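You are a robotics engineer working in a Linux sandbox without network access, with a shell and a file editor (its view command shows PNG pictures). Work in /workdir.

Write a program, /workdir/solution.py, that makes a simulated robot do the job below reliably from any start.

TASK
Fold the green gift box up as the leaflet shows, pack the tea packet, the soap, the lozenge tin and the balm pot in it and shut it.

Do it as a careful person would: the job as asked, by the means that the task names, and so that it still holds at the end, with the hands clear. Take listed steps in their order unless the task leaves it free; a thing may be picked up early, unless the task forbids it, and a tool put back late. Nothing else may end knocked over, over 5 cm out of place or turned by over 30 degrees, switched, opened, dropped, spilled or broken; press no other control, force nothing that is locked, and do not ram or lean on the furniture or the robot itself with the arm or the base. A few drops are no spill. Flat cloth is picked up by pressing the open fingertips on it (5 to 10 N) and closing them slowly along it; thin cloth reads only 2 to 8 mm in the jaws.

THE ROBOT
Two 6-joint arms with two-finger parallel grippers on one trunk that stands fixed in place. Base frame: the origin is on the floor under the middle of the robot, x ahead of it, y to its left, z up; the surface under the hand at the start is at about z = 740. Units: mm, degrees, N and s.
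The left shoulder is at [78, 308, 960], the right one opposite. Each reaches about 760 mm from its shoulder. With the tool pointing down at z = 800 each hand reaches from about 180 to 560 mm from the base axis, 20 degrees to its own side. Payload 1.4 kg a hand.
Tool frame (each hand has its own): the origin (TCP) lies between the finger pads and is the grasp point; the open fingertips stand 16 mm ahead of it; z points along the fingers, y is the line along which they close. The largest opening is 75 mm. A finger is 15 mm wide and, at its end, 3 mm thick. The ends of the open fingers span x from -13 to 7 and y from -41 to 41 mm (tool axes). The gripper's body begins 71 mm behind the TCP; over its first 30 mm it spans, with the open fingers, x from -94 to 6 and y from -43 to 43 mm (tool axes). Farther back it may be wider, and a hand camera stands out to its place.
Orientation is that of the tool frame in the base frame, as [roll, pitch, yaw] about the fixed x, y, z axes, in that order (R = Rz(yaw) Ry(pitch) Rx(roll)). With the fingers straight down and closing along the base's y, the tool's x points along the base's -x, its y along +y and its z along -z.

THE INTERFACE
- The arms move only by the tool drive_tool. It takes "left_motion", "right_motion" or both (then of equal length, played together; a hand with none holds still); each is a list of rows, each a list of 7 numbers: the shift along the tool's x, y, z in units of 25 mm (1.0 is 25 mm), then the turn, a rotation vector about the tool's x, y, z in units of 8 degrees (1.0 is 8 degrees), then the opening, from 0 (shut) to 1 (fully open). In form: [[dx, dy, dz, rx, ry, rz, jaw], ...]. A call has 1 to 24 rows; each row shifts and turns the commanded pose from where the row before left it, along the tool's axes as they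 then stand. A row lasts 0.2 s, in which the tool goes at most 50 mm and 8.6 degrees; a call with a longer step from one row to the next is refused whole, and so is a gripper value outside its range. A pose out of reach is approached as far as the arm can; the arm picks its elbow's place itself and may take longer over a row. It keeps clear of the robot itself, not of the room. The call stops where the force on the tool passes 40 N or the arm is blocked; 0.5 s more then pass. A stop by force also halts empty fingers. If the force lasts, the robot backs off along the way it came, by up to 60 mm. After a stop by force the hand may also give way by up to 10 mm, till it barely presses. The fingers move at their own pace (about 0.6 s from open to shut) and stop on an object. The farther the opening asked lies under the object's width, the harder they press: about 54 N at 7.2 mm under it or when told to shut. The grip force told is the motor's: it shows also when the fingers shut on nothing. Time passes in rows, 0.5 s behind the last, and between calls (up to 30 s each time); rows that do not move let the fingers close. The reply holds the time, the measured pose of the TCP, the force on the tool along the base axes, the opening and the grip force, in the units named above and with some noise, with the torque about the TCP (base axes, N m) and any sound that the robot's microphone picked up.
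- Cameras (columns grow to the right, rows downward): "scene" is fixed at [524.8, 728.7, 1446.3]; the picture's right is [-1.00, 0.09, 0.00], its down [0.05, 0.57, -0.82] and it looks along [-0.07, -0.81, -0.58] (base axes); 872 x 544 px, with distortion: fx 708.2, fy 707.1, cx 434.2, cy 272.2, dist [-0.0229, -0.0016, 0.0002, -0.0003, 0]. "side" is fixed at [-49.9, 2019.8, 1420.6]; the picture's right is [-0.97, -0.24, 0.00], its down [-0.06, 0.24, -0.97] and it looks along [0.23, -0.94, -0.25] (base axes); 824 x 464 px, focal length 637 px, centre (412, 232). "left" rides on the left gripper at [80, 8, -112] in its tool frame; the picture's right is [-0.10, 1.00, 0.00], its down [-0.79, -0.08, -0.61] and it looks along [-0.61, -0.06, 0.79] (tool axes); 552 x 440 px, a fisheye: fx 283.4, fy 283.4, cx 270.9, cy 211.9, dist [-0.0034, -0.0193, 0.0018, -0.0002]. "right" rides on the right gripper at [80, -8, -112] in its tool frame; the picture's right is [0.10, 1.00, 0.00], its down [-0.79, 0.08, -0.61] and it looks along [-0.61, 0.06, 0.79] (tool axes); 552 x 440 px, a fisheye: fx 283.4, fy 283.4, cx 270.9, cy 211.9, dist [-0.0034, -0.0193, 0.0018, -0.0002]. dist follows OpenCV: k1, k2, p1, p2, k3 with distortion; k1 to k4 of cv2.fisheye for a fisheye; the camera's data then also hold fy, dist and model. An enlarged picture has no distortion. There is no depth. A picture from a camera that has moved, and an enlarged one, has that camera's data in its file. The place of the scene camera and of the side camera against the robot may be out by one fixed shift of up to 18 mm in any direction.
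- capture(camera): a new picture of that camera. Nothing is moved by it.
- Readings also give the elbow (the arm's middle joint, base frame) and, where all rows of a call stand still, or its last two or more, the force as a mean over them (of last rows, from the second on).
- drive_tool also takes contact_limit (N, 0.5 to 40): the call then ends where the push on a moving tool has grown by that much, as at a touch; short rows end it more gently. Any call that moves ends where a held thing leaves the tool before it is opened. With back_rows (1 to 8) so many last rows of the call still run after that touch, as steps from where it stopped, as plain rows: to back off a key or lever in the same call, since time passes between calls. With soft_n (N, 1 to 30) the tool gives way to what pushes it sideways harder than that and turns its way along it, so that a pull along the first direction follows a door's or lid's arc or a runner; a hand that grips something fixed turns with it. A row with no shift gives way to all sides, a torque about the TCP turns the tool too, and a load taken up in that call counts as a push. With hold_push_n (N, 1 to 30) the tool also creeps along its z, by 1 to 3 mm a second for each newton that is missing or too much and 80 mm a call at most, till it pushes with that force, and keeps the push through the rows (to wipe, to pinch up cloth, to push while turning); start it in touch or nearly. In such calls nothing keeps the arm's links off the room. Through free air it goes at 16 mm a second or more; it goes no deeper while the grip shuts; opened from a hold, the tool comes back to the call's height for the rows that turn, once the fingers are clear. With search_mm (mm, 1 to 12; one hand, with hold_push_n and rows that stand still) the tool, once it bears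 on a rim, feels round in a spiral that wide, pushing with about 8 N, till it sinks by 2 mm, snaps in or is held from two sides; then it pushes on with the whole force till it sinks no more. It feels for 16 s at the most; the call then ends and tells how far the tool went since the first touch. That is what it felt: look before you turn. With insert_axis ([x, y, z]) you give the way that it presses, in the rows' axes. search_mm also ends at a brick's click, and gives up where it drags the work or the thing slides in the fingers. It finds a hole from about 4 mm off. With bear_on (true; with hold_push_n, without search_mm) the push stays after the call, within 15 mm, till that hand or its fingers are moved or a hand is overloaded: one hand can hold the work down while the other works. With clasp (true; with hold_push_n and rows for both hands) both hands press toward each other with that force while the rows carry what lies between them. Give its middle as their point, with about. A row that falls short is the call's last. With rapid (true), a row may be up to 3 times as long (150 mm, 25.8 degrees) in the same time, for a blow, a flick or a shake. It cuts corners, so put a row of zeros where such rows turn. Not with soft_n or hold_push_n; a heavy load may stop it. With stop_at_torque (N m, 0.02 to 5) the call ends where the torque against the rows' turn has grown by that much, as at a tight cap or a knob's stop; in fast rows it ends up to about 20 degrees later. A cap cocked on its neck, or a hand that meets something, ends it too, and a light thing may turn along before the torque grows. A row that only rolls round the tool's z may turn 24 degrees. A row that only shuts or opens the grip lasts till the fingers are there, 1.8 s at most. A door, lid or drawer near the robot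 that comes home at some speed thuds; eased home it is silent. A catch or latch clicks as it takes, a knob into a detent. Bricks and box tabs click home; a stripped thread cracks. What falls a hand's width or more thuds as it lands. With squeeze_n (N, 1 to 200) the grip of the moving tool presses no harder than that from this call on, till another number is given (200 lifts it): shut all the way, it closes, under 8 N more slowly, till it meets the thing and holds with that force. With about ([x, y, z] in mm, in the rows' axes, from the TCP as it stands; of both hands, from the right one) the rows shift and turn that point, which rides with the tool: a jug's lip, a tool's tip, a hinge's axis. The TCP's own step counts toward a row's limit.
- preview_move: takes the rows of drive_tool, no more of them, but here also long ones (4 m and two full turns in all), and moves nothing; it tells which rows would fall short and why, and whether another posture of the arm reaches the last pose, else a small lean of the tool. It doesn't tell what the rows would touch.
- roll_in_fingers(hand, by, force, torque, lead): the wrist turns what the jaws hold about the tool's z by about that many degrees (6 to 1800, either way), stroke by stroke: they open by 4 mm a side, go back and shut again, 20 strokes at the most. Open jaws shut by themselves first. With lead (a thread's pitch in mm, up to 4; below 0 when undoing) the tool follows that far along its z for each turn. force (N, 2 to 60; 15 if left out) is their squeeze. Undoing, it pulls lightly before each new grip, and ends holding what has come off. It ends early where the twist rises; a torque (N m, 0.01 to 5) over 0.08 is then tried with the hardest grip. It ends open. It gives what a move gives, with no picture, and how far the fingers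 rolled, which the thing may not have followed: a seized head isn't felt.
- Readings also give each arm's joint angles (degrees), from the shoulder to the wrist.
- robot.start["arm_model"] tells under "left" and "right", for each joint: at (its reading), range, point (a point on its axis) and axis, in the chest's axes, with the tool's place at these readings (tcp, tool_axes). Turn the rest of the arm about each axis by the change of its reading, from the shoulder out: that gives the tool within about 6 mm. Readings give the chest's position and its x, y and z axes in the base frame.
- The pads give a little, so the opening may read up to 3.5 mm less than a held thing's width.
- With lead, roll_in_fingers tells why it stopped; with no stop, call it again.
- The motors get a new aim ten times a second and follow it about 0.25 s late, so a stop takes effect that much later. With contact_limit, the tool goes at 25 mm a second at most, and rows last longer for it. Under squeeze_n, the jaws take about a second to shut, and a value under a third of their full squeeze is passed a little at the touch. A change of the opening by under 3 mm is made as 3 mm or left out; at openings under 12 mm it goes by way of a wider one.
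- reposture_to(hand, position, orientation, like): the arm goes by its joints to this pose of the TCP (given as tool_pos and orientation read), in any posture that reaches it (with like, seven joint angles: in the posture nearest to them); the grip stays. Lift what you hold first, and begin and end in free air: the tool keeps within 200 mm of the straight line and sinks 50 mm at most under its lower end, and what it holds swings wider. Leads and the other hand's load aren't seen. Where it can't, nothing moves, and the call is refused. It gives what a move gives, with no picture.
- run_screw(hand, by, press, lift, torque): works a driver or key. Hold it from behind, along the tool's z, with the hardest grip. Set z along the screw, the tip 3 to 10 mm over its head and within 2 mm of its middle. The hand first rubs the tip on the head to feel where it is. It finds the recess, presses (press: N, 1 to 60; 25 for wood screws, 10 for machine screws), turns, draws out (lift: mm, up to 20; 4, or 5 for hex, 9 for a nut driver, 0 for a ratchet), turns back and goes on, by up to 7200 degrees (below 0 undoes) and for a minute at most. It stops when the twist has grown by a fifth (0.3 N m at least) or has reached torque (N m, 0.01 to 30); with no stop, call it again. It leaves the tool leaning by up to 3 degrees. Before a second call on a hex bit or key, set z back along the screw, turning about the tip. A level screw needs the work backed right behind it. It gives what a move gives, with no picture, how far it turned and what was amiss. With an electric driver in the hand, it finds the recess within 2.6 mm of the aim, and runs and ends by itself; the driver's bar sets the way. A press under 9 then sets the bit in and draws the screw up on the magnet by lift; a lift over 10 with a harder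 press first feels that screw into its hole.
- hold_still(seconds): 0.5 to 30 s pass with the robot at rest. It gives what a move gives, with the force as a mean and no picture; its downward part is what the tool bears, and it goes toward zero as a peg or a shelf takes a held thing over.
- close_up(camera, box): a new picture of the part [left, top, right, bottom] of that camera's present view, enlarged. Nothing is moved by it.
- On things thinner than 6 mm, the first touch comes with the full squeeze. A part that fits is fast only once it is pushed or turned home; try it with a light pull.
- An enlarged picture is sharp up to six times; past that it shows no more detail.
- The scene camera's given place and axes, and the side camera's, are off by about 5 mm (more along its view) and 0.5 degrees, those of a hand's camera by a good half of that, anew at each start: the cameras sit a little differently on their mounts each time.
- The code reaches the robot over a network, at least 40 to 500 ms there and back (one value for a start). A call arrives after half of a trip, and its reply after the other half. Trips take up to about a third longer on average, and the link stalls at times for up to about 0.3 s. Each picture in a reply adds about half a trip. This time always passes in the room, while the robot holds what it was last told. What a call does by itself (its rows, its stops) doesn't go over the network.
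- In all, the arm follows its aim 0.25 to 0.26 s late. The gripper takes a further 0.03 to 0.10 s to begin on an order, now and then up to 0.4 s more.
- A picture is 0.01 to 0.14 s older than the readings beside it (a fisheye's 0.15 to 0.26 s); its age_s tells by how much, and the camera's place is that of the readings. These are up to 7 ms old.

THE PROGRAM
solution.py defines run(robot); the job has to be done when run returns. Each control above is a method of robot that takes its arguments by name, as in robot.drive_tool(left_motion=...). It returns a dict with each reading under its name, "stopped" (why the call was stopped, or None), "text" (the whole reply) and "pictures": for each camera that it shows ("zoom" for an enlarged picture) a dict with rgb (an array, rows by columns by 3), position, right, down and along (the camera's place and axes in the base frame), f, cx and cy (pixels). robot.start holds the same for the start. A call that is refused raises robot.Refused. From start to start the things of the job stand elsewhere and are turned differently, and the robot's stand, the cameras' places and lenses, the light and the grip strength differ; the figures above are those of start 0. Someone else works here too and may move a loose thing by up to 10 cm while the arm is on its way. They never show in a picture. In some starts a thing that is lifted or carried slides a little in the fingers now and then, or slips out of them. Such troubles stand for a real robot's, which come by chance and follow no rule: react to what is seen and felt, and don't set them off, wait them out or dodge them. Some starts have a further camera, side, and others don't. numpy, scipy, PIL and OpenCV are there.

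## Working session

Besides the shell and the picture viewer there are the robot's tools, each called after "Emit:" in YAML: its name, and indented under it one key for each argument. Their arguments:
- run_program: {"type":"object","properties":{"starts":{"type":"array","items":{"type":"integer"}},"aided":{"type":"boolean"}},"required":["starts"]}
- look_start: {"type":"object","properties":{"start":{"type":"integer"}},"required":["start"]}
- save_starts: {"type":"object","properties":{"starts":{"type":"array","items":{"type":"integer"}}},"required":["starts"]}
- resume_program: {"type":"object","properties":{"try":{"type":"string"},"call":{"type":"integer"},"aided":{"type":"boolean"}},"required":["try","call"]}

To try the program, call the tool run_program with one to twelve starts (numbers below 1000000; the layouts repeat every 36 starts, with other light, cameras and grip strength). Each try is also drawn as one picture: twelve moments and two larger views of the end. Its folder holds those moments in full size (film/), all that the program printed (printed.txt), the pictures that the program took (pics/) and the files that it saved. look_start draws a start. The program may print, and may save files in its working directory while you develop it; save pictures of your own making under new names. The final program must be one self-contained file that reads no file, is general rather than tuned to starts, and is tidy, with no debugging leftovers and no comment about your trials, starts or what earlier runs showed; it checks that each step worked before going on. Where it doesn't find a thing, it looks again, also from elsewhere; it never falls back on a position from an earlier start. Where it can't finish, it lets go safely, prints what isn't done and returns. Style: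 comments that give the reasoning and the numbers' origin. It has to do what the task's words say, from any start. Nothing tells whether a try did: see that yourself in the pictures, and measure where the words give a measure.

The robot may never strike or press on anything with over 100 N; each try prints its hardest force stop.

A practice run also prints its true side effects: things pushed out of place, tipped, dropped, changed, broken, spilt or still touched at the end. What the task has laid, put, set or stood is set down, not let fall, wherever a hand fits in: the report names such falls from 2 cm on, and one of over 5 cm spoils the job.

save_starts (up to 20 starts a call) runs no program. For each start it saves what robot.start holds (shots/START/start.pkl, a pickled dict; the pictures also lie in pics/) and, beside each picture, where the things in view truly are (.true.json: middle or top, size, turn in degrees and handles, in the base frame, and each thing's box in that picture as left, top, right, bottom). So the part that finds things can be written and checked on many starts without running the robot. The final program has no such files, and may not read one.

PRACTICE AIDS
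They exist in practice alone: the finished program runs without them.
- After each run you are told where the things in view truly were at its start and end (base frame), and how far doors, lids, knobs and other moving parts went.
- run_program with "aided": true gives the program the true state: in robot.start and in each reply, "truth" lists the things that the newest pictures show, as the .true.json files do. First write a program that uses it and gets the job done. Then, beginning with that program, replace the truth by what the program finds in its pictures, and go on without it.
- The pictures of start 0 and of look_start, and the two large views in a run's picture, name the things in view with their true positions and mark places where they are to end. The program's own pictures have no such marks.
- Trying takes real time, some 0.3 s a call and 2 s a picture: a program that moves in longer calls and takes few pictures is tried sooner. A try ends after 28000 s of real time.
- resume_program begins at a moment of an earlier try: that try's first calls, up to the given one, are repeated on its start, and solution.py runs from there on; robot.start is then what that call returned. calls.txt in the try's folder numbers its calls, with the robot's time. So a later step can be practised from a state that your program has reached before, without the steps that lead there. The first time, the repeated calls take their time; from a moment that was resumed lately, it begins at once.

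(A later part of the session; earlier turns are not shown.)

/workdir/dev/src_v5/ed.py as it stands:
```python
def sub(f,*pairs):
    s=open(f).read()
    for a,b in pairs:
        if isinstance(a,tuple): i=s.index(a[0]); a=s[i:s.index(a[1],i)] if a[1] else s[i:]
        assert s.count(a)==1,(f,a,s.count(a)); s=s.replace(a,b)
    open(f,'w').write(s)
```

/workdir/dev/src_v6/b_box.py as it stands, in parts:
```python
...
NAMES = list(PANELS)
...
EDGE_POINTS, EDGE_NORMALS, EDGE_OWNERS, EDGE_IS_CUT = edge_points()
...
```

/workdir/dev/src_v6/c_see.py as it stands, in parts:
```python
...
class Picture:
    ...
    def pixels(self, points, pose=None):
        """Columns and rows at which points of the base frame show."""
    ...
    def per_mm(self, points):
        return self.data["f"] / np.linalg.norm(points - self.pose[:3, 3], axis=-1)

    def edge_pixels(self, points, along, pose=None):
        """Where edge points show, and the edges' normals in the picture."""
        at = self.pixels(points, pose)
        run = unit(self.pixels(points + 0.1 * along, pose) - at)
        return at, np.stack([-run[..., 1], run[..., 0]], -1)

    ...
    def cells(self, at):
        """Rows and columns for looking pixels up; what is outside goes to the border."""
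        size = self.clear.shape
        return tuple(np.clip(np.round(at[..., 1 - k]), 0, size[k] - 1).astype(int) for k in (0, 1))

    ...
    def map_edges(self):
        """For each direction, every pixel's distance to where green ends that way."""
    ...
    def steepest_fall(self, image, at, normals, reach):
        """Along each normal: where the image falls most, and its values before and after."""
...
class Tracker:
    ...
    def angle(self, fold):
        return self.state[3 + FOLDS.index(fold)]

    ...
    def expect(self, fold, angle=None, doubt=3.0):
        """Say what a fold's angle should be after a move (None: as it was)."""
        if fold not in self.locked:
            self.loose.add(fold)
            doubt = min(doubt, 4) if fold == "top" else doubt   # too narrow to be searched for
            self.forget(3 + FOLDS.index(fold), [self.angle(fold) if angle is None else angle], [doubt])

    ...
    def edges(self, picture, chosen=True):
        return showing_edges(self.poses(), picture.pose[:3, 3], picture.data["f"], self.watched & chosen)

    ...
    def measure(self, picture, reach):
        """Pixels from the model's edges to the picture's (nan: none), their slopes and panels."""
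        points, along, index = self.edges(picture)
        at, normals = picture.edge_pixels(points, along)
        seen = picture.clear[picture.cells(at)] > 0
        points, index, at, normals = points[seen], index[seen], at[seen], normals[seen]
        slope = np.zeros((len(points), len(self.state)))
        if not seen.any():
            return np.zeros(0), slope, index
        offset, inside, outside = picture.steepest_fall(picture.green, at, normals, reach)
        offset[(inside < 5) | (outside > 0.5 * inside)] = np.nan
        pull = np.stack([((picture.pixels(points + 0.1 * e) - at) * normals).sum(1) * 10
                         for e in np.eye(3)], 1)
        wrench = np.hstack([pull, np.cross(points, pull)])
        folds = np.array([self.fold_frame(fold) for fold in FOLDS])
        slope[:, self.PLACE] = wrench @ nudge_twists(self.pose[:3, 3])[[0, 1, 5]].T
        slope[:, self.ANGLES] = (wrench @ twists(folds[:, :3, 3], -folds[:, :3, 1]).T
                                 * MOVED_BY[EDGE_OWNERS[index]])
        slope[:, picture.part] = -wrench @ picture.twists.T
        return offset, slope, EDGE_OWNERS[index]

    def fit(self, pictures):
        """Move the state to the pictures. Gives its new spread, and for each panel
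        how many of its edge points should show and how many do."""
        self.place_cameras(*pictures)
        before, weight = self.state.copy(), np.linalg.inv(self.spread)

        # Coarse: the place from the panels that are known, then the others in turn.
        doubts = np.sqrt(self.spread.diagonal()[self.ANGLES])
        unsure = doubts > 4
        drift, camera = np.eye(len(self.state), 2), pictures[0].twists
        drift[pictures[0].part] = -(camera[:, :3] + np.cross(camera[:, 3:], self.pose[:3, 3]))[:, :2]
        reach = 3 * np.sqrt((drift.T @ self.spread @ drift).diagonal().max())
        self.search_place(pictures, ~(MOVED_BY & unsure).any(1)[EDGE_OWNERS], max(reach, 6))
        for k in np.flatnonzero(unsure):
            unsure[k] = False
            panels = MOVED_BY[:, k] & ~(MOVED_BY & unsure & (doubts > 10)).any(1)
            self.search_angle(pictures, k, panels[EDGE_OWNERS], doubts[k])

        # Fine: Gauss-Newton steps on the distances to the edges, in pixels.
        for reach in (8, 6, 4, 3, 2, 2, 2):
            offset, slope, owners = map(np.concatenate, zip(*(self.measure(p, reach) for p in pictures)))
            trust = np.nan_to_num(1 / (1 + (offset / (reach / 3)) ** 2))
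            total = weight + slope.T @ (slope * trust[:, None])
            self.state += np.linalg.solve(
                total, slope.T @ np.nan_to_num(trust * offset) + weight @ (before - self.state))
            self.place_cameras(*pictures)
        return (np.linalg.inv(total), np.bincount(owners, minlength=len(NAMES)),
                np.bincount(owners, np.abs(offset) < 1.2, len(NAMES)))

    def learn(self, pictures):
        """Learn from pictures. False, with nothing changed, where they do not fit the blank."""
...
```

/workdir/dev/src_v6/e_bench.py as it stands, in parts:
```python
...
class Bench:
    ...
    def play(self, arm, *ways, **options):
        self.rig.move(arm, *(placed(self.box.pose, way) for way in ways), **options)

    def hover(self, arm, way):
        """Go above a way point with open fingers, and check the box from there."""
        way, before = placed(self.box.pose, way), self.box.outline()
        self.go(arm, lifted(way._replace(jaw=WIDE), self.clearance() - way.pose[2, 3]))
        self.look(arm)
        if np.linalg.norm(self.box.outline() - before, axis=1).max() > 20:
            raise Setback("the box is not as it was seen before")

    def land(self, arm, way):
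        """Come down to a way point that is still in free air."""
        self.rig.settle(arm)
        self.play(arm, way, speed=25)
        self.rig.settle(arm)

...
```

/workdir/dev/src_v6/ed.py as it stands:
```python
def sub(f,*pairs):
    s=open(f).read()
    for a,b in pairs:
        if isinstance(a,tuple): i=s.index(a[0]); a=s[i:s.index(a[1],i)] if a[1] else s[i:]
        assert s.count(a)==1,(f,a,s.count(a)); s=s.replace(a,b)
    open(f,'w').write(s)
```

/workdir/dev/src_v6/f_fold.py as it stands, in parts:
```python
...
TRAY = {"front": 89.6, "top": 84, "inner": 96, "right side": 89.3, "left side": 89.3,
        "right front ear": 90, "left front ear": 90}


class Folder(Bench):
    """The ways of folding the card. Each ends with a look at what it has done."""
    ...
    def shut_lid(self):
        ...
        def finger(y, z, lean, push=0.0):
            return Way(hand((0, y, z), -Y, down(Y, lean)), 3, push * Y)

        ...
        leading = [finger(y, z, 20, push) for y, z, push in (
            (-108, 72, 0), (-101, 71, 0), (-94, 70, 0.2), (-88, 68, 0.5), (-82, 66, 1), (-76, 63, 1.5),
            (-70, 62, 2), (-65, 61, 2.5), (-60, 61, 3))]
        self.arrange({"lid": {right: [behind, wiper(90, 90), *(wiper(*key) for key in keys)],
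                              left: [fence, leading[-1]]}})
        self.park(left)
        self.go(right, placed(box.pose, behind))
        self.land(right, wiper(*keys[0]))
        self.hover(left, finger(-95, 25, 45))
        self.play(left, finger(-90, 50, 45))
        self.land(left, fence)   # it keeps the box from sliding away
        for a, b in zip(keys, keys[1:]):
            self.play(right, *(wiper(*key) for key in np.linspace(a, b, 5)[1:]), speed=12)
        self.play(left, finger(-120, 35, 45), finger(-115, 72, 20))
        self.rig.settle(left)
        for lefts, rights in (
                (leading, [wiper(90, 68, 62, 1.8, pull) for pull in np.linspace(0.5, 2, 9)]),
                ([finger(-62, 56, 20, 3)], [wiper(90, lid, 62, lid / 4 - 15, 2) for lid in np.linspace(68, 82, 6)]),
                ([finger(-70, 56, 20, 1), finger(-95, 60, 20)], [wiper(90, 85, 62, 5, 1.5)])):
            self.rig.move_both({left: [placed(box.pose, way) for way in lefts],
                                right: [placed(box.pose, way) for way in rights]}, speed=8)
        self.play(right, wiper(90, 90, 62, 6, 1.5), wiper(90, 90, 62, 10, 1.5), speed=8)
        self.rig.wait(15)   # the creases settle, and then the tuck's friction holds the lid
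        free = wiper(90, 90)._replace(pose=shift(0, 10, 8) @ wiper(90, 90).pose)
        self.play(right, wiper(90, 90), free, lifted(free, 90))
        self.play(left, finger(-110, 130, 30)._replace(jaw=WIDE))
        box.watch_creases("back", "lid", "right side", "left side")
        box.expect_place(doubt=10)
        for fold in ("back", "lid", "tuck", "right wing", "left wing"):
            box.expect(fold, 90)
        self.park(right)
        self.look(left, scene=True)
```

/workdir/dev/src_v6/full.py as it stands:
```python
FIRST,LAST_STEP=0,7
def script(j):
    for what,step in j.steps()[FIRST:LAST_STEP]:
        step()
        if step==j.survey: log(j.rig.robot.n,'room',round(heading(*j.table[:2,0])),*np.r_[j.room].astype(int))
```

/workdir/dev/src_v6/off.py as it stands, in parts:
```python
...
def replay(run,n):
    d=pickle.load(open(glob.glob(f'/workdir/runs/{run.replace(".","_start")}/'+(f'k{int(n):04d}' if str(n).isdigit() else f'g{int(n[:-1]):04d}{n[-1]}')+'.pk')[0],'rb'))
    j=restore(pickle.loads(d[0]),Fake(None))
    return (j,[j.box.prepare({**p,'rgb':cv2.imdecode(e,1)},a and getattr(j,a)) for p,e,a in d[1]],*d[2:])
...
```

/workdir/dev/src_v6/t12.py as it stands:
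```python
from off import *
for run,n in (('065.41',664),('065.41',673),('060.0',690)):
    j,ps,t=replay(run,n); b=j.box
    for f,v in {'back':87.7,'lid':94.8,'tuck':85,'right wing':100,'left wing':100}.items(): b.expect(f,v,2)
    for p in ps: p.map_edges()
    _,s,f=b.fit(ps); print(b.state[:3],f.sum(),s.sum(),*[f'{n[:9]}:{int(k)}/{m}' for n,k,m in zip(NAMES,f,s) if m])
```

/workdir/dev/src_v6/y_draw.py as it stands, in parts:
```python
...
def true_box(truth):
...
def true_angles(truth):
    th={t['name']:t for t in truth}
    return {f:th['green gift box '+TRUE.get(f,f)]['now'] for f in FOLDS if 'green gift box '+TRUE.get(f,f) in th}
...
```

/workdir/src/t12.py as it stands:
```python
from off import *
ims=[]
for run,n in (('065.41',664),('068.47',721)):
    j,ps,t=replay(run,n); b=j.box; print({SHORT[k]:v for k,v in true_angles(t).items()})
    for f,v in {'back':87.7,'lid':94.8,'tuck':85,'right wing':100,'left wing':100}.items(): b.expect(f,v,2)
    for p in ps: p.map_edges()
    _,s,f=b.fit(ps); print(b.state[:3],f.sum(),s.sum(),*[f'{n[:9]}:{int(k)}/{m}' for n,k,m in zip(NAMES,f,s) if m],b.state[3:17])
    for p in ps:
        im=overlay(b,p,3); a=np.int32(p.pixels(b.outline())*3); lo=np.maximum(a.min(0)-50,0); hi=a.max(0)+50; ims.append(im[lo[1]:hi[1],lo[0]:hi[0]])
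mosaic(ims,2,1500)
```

View /tmp/a.png

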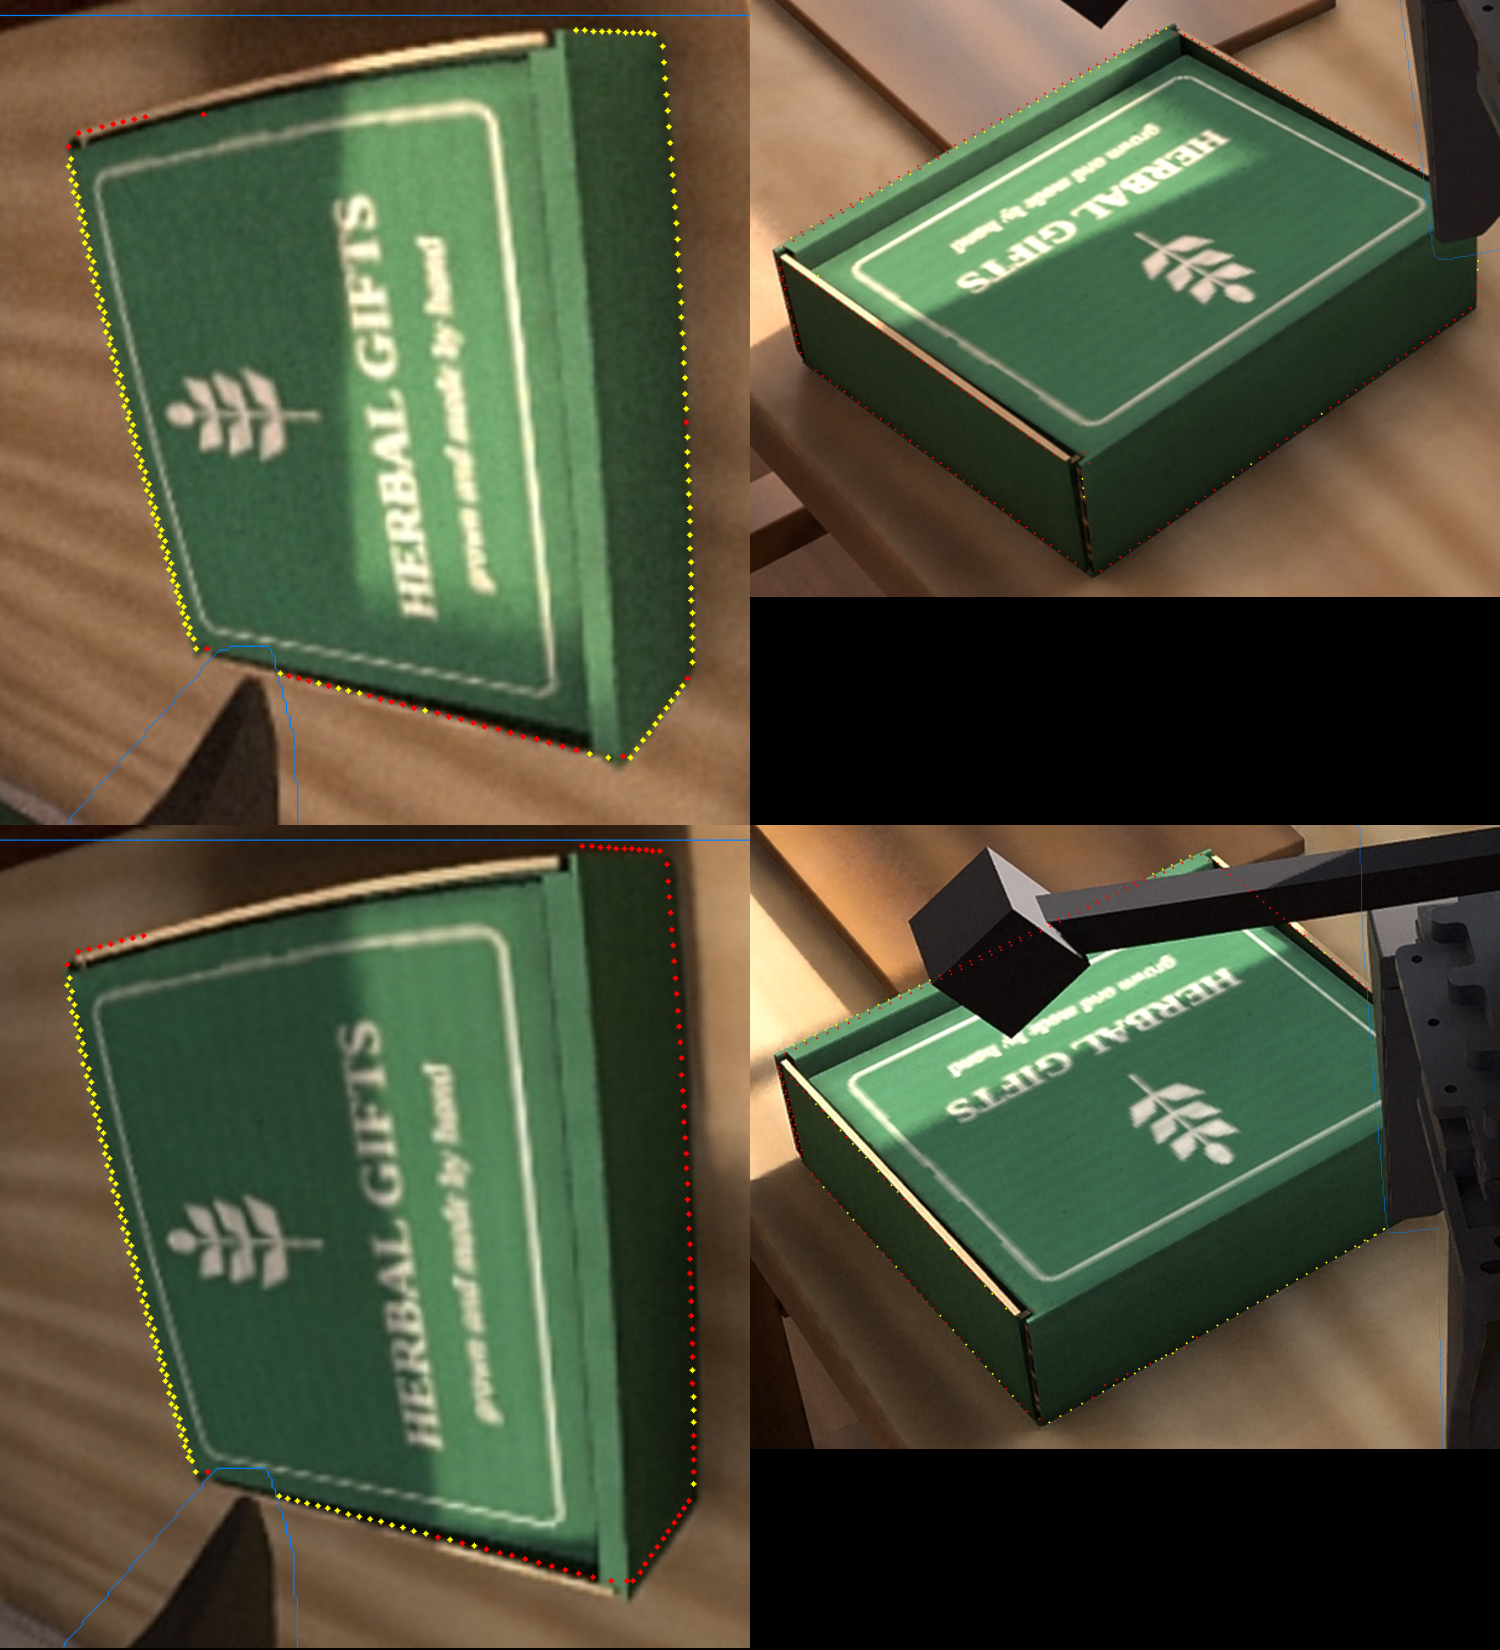

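```bash
cd /workdir/src && cat t9.py && cat >> t12.py <<'E'
for run,n in (('065.41',664),('068.47',721)):
    j,ps,t=replay(run,n); b=j.box
    for f,v in {'back':87.7,'lid':94.8,'tuck':85,'right wing':100,'left wing':100}.items(): b.expect(f,v,2)
    for p in ps: p.map_edges()
    b.fit(ps)
    for p in ps:
        P,al,ix=b.edges(p); at,nn=p.edge_pixels(P,al); off,i,o=p.steepest_fall(p.green,at,nn,4); G=p.rgb[...,1][p.cells(at-3*nn)]
        key=[(NAMES[EDGE_OWNERS[k]],*np.round(EDGE_NORMALS[k,:2])) for k in ix]
        for k in sorted(set(key)):
            m=np.array([q==k for q in key])&(p.clear[p.cells(at)]>0)
            if m.sum()>7: print(run,bool(p.arm),k[0],int(k[1]),int(k[2]),m.sum(),'off %.1f in %.0f out %.0f G %.0f pm %.1f'%(*(np.median(v[m]) for v in(off,i,o,G)),p.per_mm(P[m]).mean()))
E
python3 t12.py | tail -n +5
```

```text
# t9.py runprefix... : replay all saved looks whose prior was sane, list the wrong ones
from off import *
import multiprocessing as mp
cv2.setNumThreads(1)
def fmt(a): return ' '.join(f'{SHORT[f]}:{v:.0f}' for f,v in a.items())
def errs(b,truth):
    ta=true_angles(truth); tb=true_box(truth); d={f:b.angle(f)-v for f,v in ta.items()}
    if 'top' in d and 'inner' in d: d['inner']+=d['top']
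    else: d.pop('inner',0)
    d.pop('top',0)
    return d,(0 if tb is None else max(np.hypot(*(b.state[:2]-tb[:2]))/3,abs(wrap(b.state[2]-tb[2]))*3))
def one(f):
    run=f.split('/')[-2].replace('_start','.'); n=int(f[-7:-3]); j,p,t=replay(run,n); b=j.box
    if not t: return
    d0,_=errs(b,t); sd=np.sqrt(b.spread.diagonal())
    if any(abs(v)>14+3*sd[3+FOLDS.index(k)] for k,v in d0.items()): return
    if os.environ.get('HARD') and sd[3:17].max()<4.5 and sd[0]<7: return
    b.loose|={f for f in FOLDS if b.angle(f)>8}
    exec(os.environ.get('X',''))
    ok=b.learn(p); d,e=errs(b,t); bad={k:v for k,v in d.items() if abs(v)>9}
    return run,n,ok,b.agreement,bad,e,np.abs(list(d.values()) or [0]).clip(0,10).mean()
if __name__=='__main__':
    fs=[f for a in sys.argv[1:] for f in sorted(glob.glob(f'/workdir/runs/{a.replace(".","_start")}'+('' if '.' in a else '*')+'/k*.pk'))]; t0=time.time()
    R=[r for r in mp.Pool(2).map(one,fs,4) if r]
    for r in R:
        if not r[2] or r[4] or r[5]>9: print(f'{r[0]}/{r[1]}'+' FAIL'*(not r[2]),fmt(r[4]),'PLACE'*int(r[5]>9),end='; ')
    print('\n',len(R),'mean err %.3f'%np.mean([r[6] for r in R]),'share %.3f'%np.mean([r[3][0]/r[3][1] for r in R if r[2]]),round(time.time()-t0),'s')
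065.41 True back 0 1 43 off 0.5 in 20 out -28 G 91 pm 0.9
065.41 True front -1 0 11 off 0.2 in 11 out -29 G 71 pm 1.0
065.41 True front 0 1 43 off 0.2 in 10 out -20 G 57 pm 1.0
065.41 True front 1 0 11 off 0.0 in 15 out -16 G 73 pm 1.2
065.41 True left side -1 0 28 off -0.9 in 5 out -30 G 38 pm 1.0
065.41 True lid 0 -1 40 off -0.5 in 20 out -29 G 87 pm 0.9
065.41 False back 0 -1 43 off 1.8 in 5 out -12 G 31 pm 2.2
065.41 False front 0 -1 43 off 0.8 in 35 out -22 G 165 pm 2.0
065.41 False front 1 0 11 off 0.0 in -6 out -26 G 39 pm 2.1
065.41 False left side -1 0 31 off -1.5 in -0 out -37 G 24 pm 2.0
065.41 False right side -1 0 35 off 1.2 in -0 out -17 G 32 pm 2.1
065.41 False right side 1 0 34 off 0.1 in 1 out -38 G 45 pm 2.2
065.41 False top 0 1 41 off -1.5 in 36 out -23 G 161 pm 2.0
068.47 True back 0 1 43 off 0.5 in 19 out -17 G 67 pm 0.9
068.47 True front -1 0 11 off 2.0 in 6 out -19 G 37 pm 1.0
068.47 True front 0 1 43 off 1.8 in 5 out -12 G 32 pm 1.1
068.47 True front 1 0 11 off -1.8 in 5 out -13 G 45 pm 1.2
068.47 True left side -1 0 28 off 0.0 in 12 out -17 G 62 pm 1.0
068.47 True lid 0 -1 40 off -0.5 in 20 out -17 G 68 pm 0.9
068.47 False back 0 -1 34 off 0.5 in 7 out -8 G 30 pm 2.1
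068.47 False front 0 -1 43 off 2.2 in -2 out -16 G 84 pm 2.0
068.47 False front 1 0 11 off 0.2 in -6 out -28 G 47 pm 2.0
068.47 False left side -1 0 23 off -0.8 in -2 out -23 G 28 pm 2.0
068.47 False right back ear -1 0 8 off 0.9 in 7 out -8 G 30 pm 2.2
068.47 False right side -1 0 35 off 0.2 in 4 out -13 G 38 pm 2.1
068.47 False right side 0 -1 10 off 1.8 in -5 out -28 G 46 pm 2.0
068.47 False right side 1 0 34 off 0.5 in 4 out -14 G 51 pm 2.1
068.47 False top 0 1 41 off 0.0 in -2 out -15 G 85 pm 2.0
```

```bash
cd /workdir/src && HARD=1 python3 t9.py 065 2>&1 | tail -3 && python3 - <<'E'
from ed import sub
sub('c_see.py',('''        """Pixels from the model's edges to the picture's (nan: none), their slopes and panels."""''','''        """Distances from the model's edges to the picture's (nan: none), their slopes and panels.

        The unit is a pixel, but no less than the 0.7 mm to which the model is true.
        """'''),
('''        return offset, slope, EDGE_OWNERS[index]
''','''        size = np.maximum(1, 0.7 * picture.per_mm(points))
        # In deep shade the card shows no green, so a miss there says nothing.
        telling = ~np.isnan(offset) | (picture.rgb[..., 1][picture.cells(at - 3 * normals)] > 50)
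        return (offset / size)[telling], (slope / size[:, None])[telling], EDGE_OWNERS[index][telling]
'''),('on the distances to the edges, in pixels.','on the distances to the edges.'))
sub('f_fold.py',('''        for fold in ("back", "lid", "tuck", "right wing", "left wing"):
            box.expect(fold, 90)
''','''        box.outcomes = [SHUT, {"back": 47, "lid": 40}]   # held, or sprung open again
'''),('''"left front ear": 90}
''','''"left front ear": 90}
# The same for the lid, which sinks until its wings stand on the base.
SHUT = {"back": 87.7, "lid": 94.8, "tuck": 85}
'''))
E
HARD=1 python3 t9.py 065 2>&1 | tail -3; cat > t12.py <<'E'
from off import *
for f in ['065.41/664','065.41/673','068.47/721']+sys.argv[1:]:
    j,ps,t=replay(*f.split('/')); b=j.box; b.outcomes=[SHUT, {"back": 47, "lid": 40}]; b.expect('tuck',56); ta=true_angles(t)
    print(f,b.learn(ps),b.agreement,[(round(b.angle(k)),ta.get(k)) for k in SHUT],b.state[:3],true_box(t))
E
./l2 065.47 655 900 | head -40
```

```text
065.37/428 inn:13 ; 065.41/469 FAIL  ; 065.41/664 FAIL rw:-10 ; 065.41/666 FAIL rw:-10 ; 065.41/673 FAIL rw:-10 ; 065.41/676 FAIL rw:-10 ; 065.41/679 FAIL rw:-10 ; 065.46/286 fro:11 inn:-15 ; 065.46/379 inn:13 ; 065.47/699 FAIL rw:-11 lbe:-10 PLACE; 065.47/701 FAIL rw:-11 lbe:-10 PLACE; 065.47/802 FAIL lid:13 tuc:19 rw:-11 PLACE; 065.47/804 FAIL lid:13 tuc:19 rw:-11 PLACE; 065.48/492 lfe:-77 ; 065.49/154 rbe:-14 ; 065.49/458 inn:68 ; 
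 223 mean err 0.922 share 0.865 120 s
065.37/428 inn:13 ; 065.41/664 rw:-10 ; 065.41/666 rw:-10 ; 065.41/673 rw:-10 ; 065.41/676 rw:-10 ; 065.41/679 rw:-10 ; 065.46/286 inn:-16 ; 065.46/379 inn:13 ; 065.47/699 FAIL rw:-11 lbe:-10 PLACE; 065.47/701 rw:-13 ; 065.47/802 FAIL lid:13 tuc:19 rw:-11 PLACE; 065.47/804 FAIL lid:13 tuc:19 rw:-11 PLACE; 065.48/492 lfe:-77 ; 065.49/154 rbe:-14 ; 
 223 mean err 0.908 share 0.890 107 s

== 065_start47
657  look r  155/176 420 -166 170  
659  look balm pot 30 [0.57, 0.58, 0.33] [4.1 2.7] -0
661  look r  117/124 420 -165 170  
670  look rs  313/445 375 -167 179  
659 carry 372,-165,179 | 375 -171 179
676  look l  118/189 375 -167 179  
687  NOTE stopped in row 6 (left hand): the held thing left the tool; the commanded pose is now the measured one
699  look ls FAILED 0/0 375 -167 179  ERR rbe:-8 rw:-11 lbe:-10 PLACE [ 379.  -110.8  174.8] 
701  look ls  267/484 379 -106 175  
659 shut_lid | 379 -111 175
704  look r  133/198 379 -106 175  
712  look rs  321/488 381 -166 185  
701 carry 379,-166,185 | 380 -170 185 bac:47 lid:29 tuc:56
716  look l FAILED 0/0 381 -166 185  
718  look ls  261/456 381 -166 185  
734  NOTE stopped in row 3 (left hand): the held thing left the tool; the commanded pose is now the measured one
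743  look ls FAILED 0/0 381 -166 185  ERR lid:49 tuc:19 lw:-10 PLACE [ 359.7 -152.9  182.8] 
745  look ls FAILED 0/0 381 -166 185  ERR lid:49 tuc:19 lw:-10 PLACE [ 359.7 -152.9  182.8] 
752  look rs FAILED 0/0 381 -166 185  ERR bac:41 lid:49 tuc:19 rw:-11 lw:-10 PLACE [ 359.5 -152.7  182.9] 
755  look rs  278/482 360 -149 183  ERR lid:44 tuc:19 rw:-11 lw:-10 
701 shut_lid !! the box had to be searched for
762  look rs  303/455 360 -149 183  ERR rw:-27 lw:-10 
767  NOTE stopped in row 1 (right hand):  at 43 N J -17 11 127 27 28 3
762 shut_lid !! stopped in row 1 (right hand): the force on t
773  look rs  361/531 362 -150 184  
779  look l  151/232 362 -150 184  
790  NOTE stopped in row 6 (left hand): the held thing left the tool; the commanded pose is now the measured one
802  look ls FAILED 0/0 362 -150 184  ERR lid:13 tuc:19 rw:-11 PLACE [354.  -71.6 179.9] 
804  look ls FAILED 0/0 362 -150 184  ERR lid:13 tuc:19 rw:-11 PLACE [354.  -71.6 179.9] 
811  look rs FAILED 0/0 362 -150 184  ERR bac:67 lid:13 tuc:19 rbe:-9 rw:-11 lbe:-11 lw:-11 PLACE [354.  -71.6 179.9] 
814  look rs FAILED 0/0 362 -150 184  ERR bac:67 lid:13 tuc:19 rbe:-9 rw:-11 lbe:-11 lw:-11 PLACE [354.  -71.6 179.9] 
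817  look rs FAILED 0/0 362 -150 184  ERR bac:67 lid:13 tuc:19 rbe:-9 rw:-11 lbe:-11 lw:-11 PLACE [354.  -71.6 179.9] 
773 shut_lid !! the box is lost from sight
TROUBLE the box is lost from sight
end 817 1381.6 real 2292
```

```bash
cd /workdir/src && python3 t12.py 065.47/701 065.47/755 && python3 - <<'E'
from ed import sub
sub('f_fold.py',('''        self.hover(left, finger(-95, 25, 45))
        self.play(left, finger(-90, 50, 45))
        self.land(left, fence)   # it keeps the box from sliding away
''','''        self.hover(left, finger(-102, 25, 45))
        self.land(left, finger(-102, 25, 45))
        self.play(left, fence, speed=10)   # it keeps the box from sliding away
'''))
E
./mk full.py
```

```text
065.41/664 True (286, 343) [(84, None), (94, 94.9), (62, 84.9)] [ 370.3 -171.3 -178.9] [ 375.7 -170.7  181.1]
065.41/673 True (296, 369) [(84, 87.7), (95, 94.9), (45, 84.9)] [ 370.3 -170.9 -178.9] [ 376.3 -171.3  181.1]
068.47/721 True (258, 334) [(84, None), (95, 94.8), (85, 84.9)] [ 373.2 -160.9  179.3] [ 373.1 -164.3  178.9]
065.47/701 True (303, 366) [(46, None), (31, None), (56, None)] [ 378.9 -106.6  175. ] [ 379.  -110.8  174.8]
065.47/755 True (449, 532) [(49, 49.4), (42, 40.8), (68, 70.9)] [ 359.6 -148.7 -177. ] [ 359.5 -152.7  182.9]
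```

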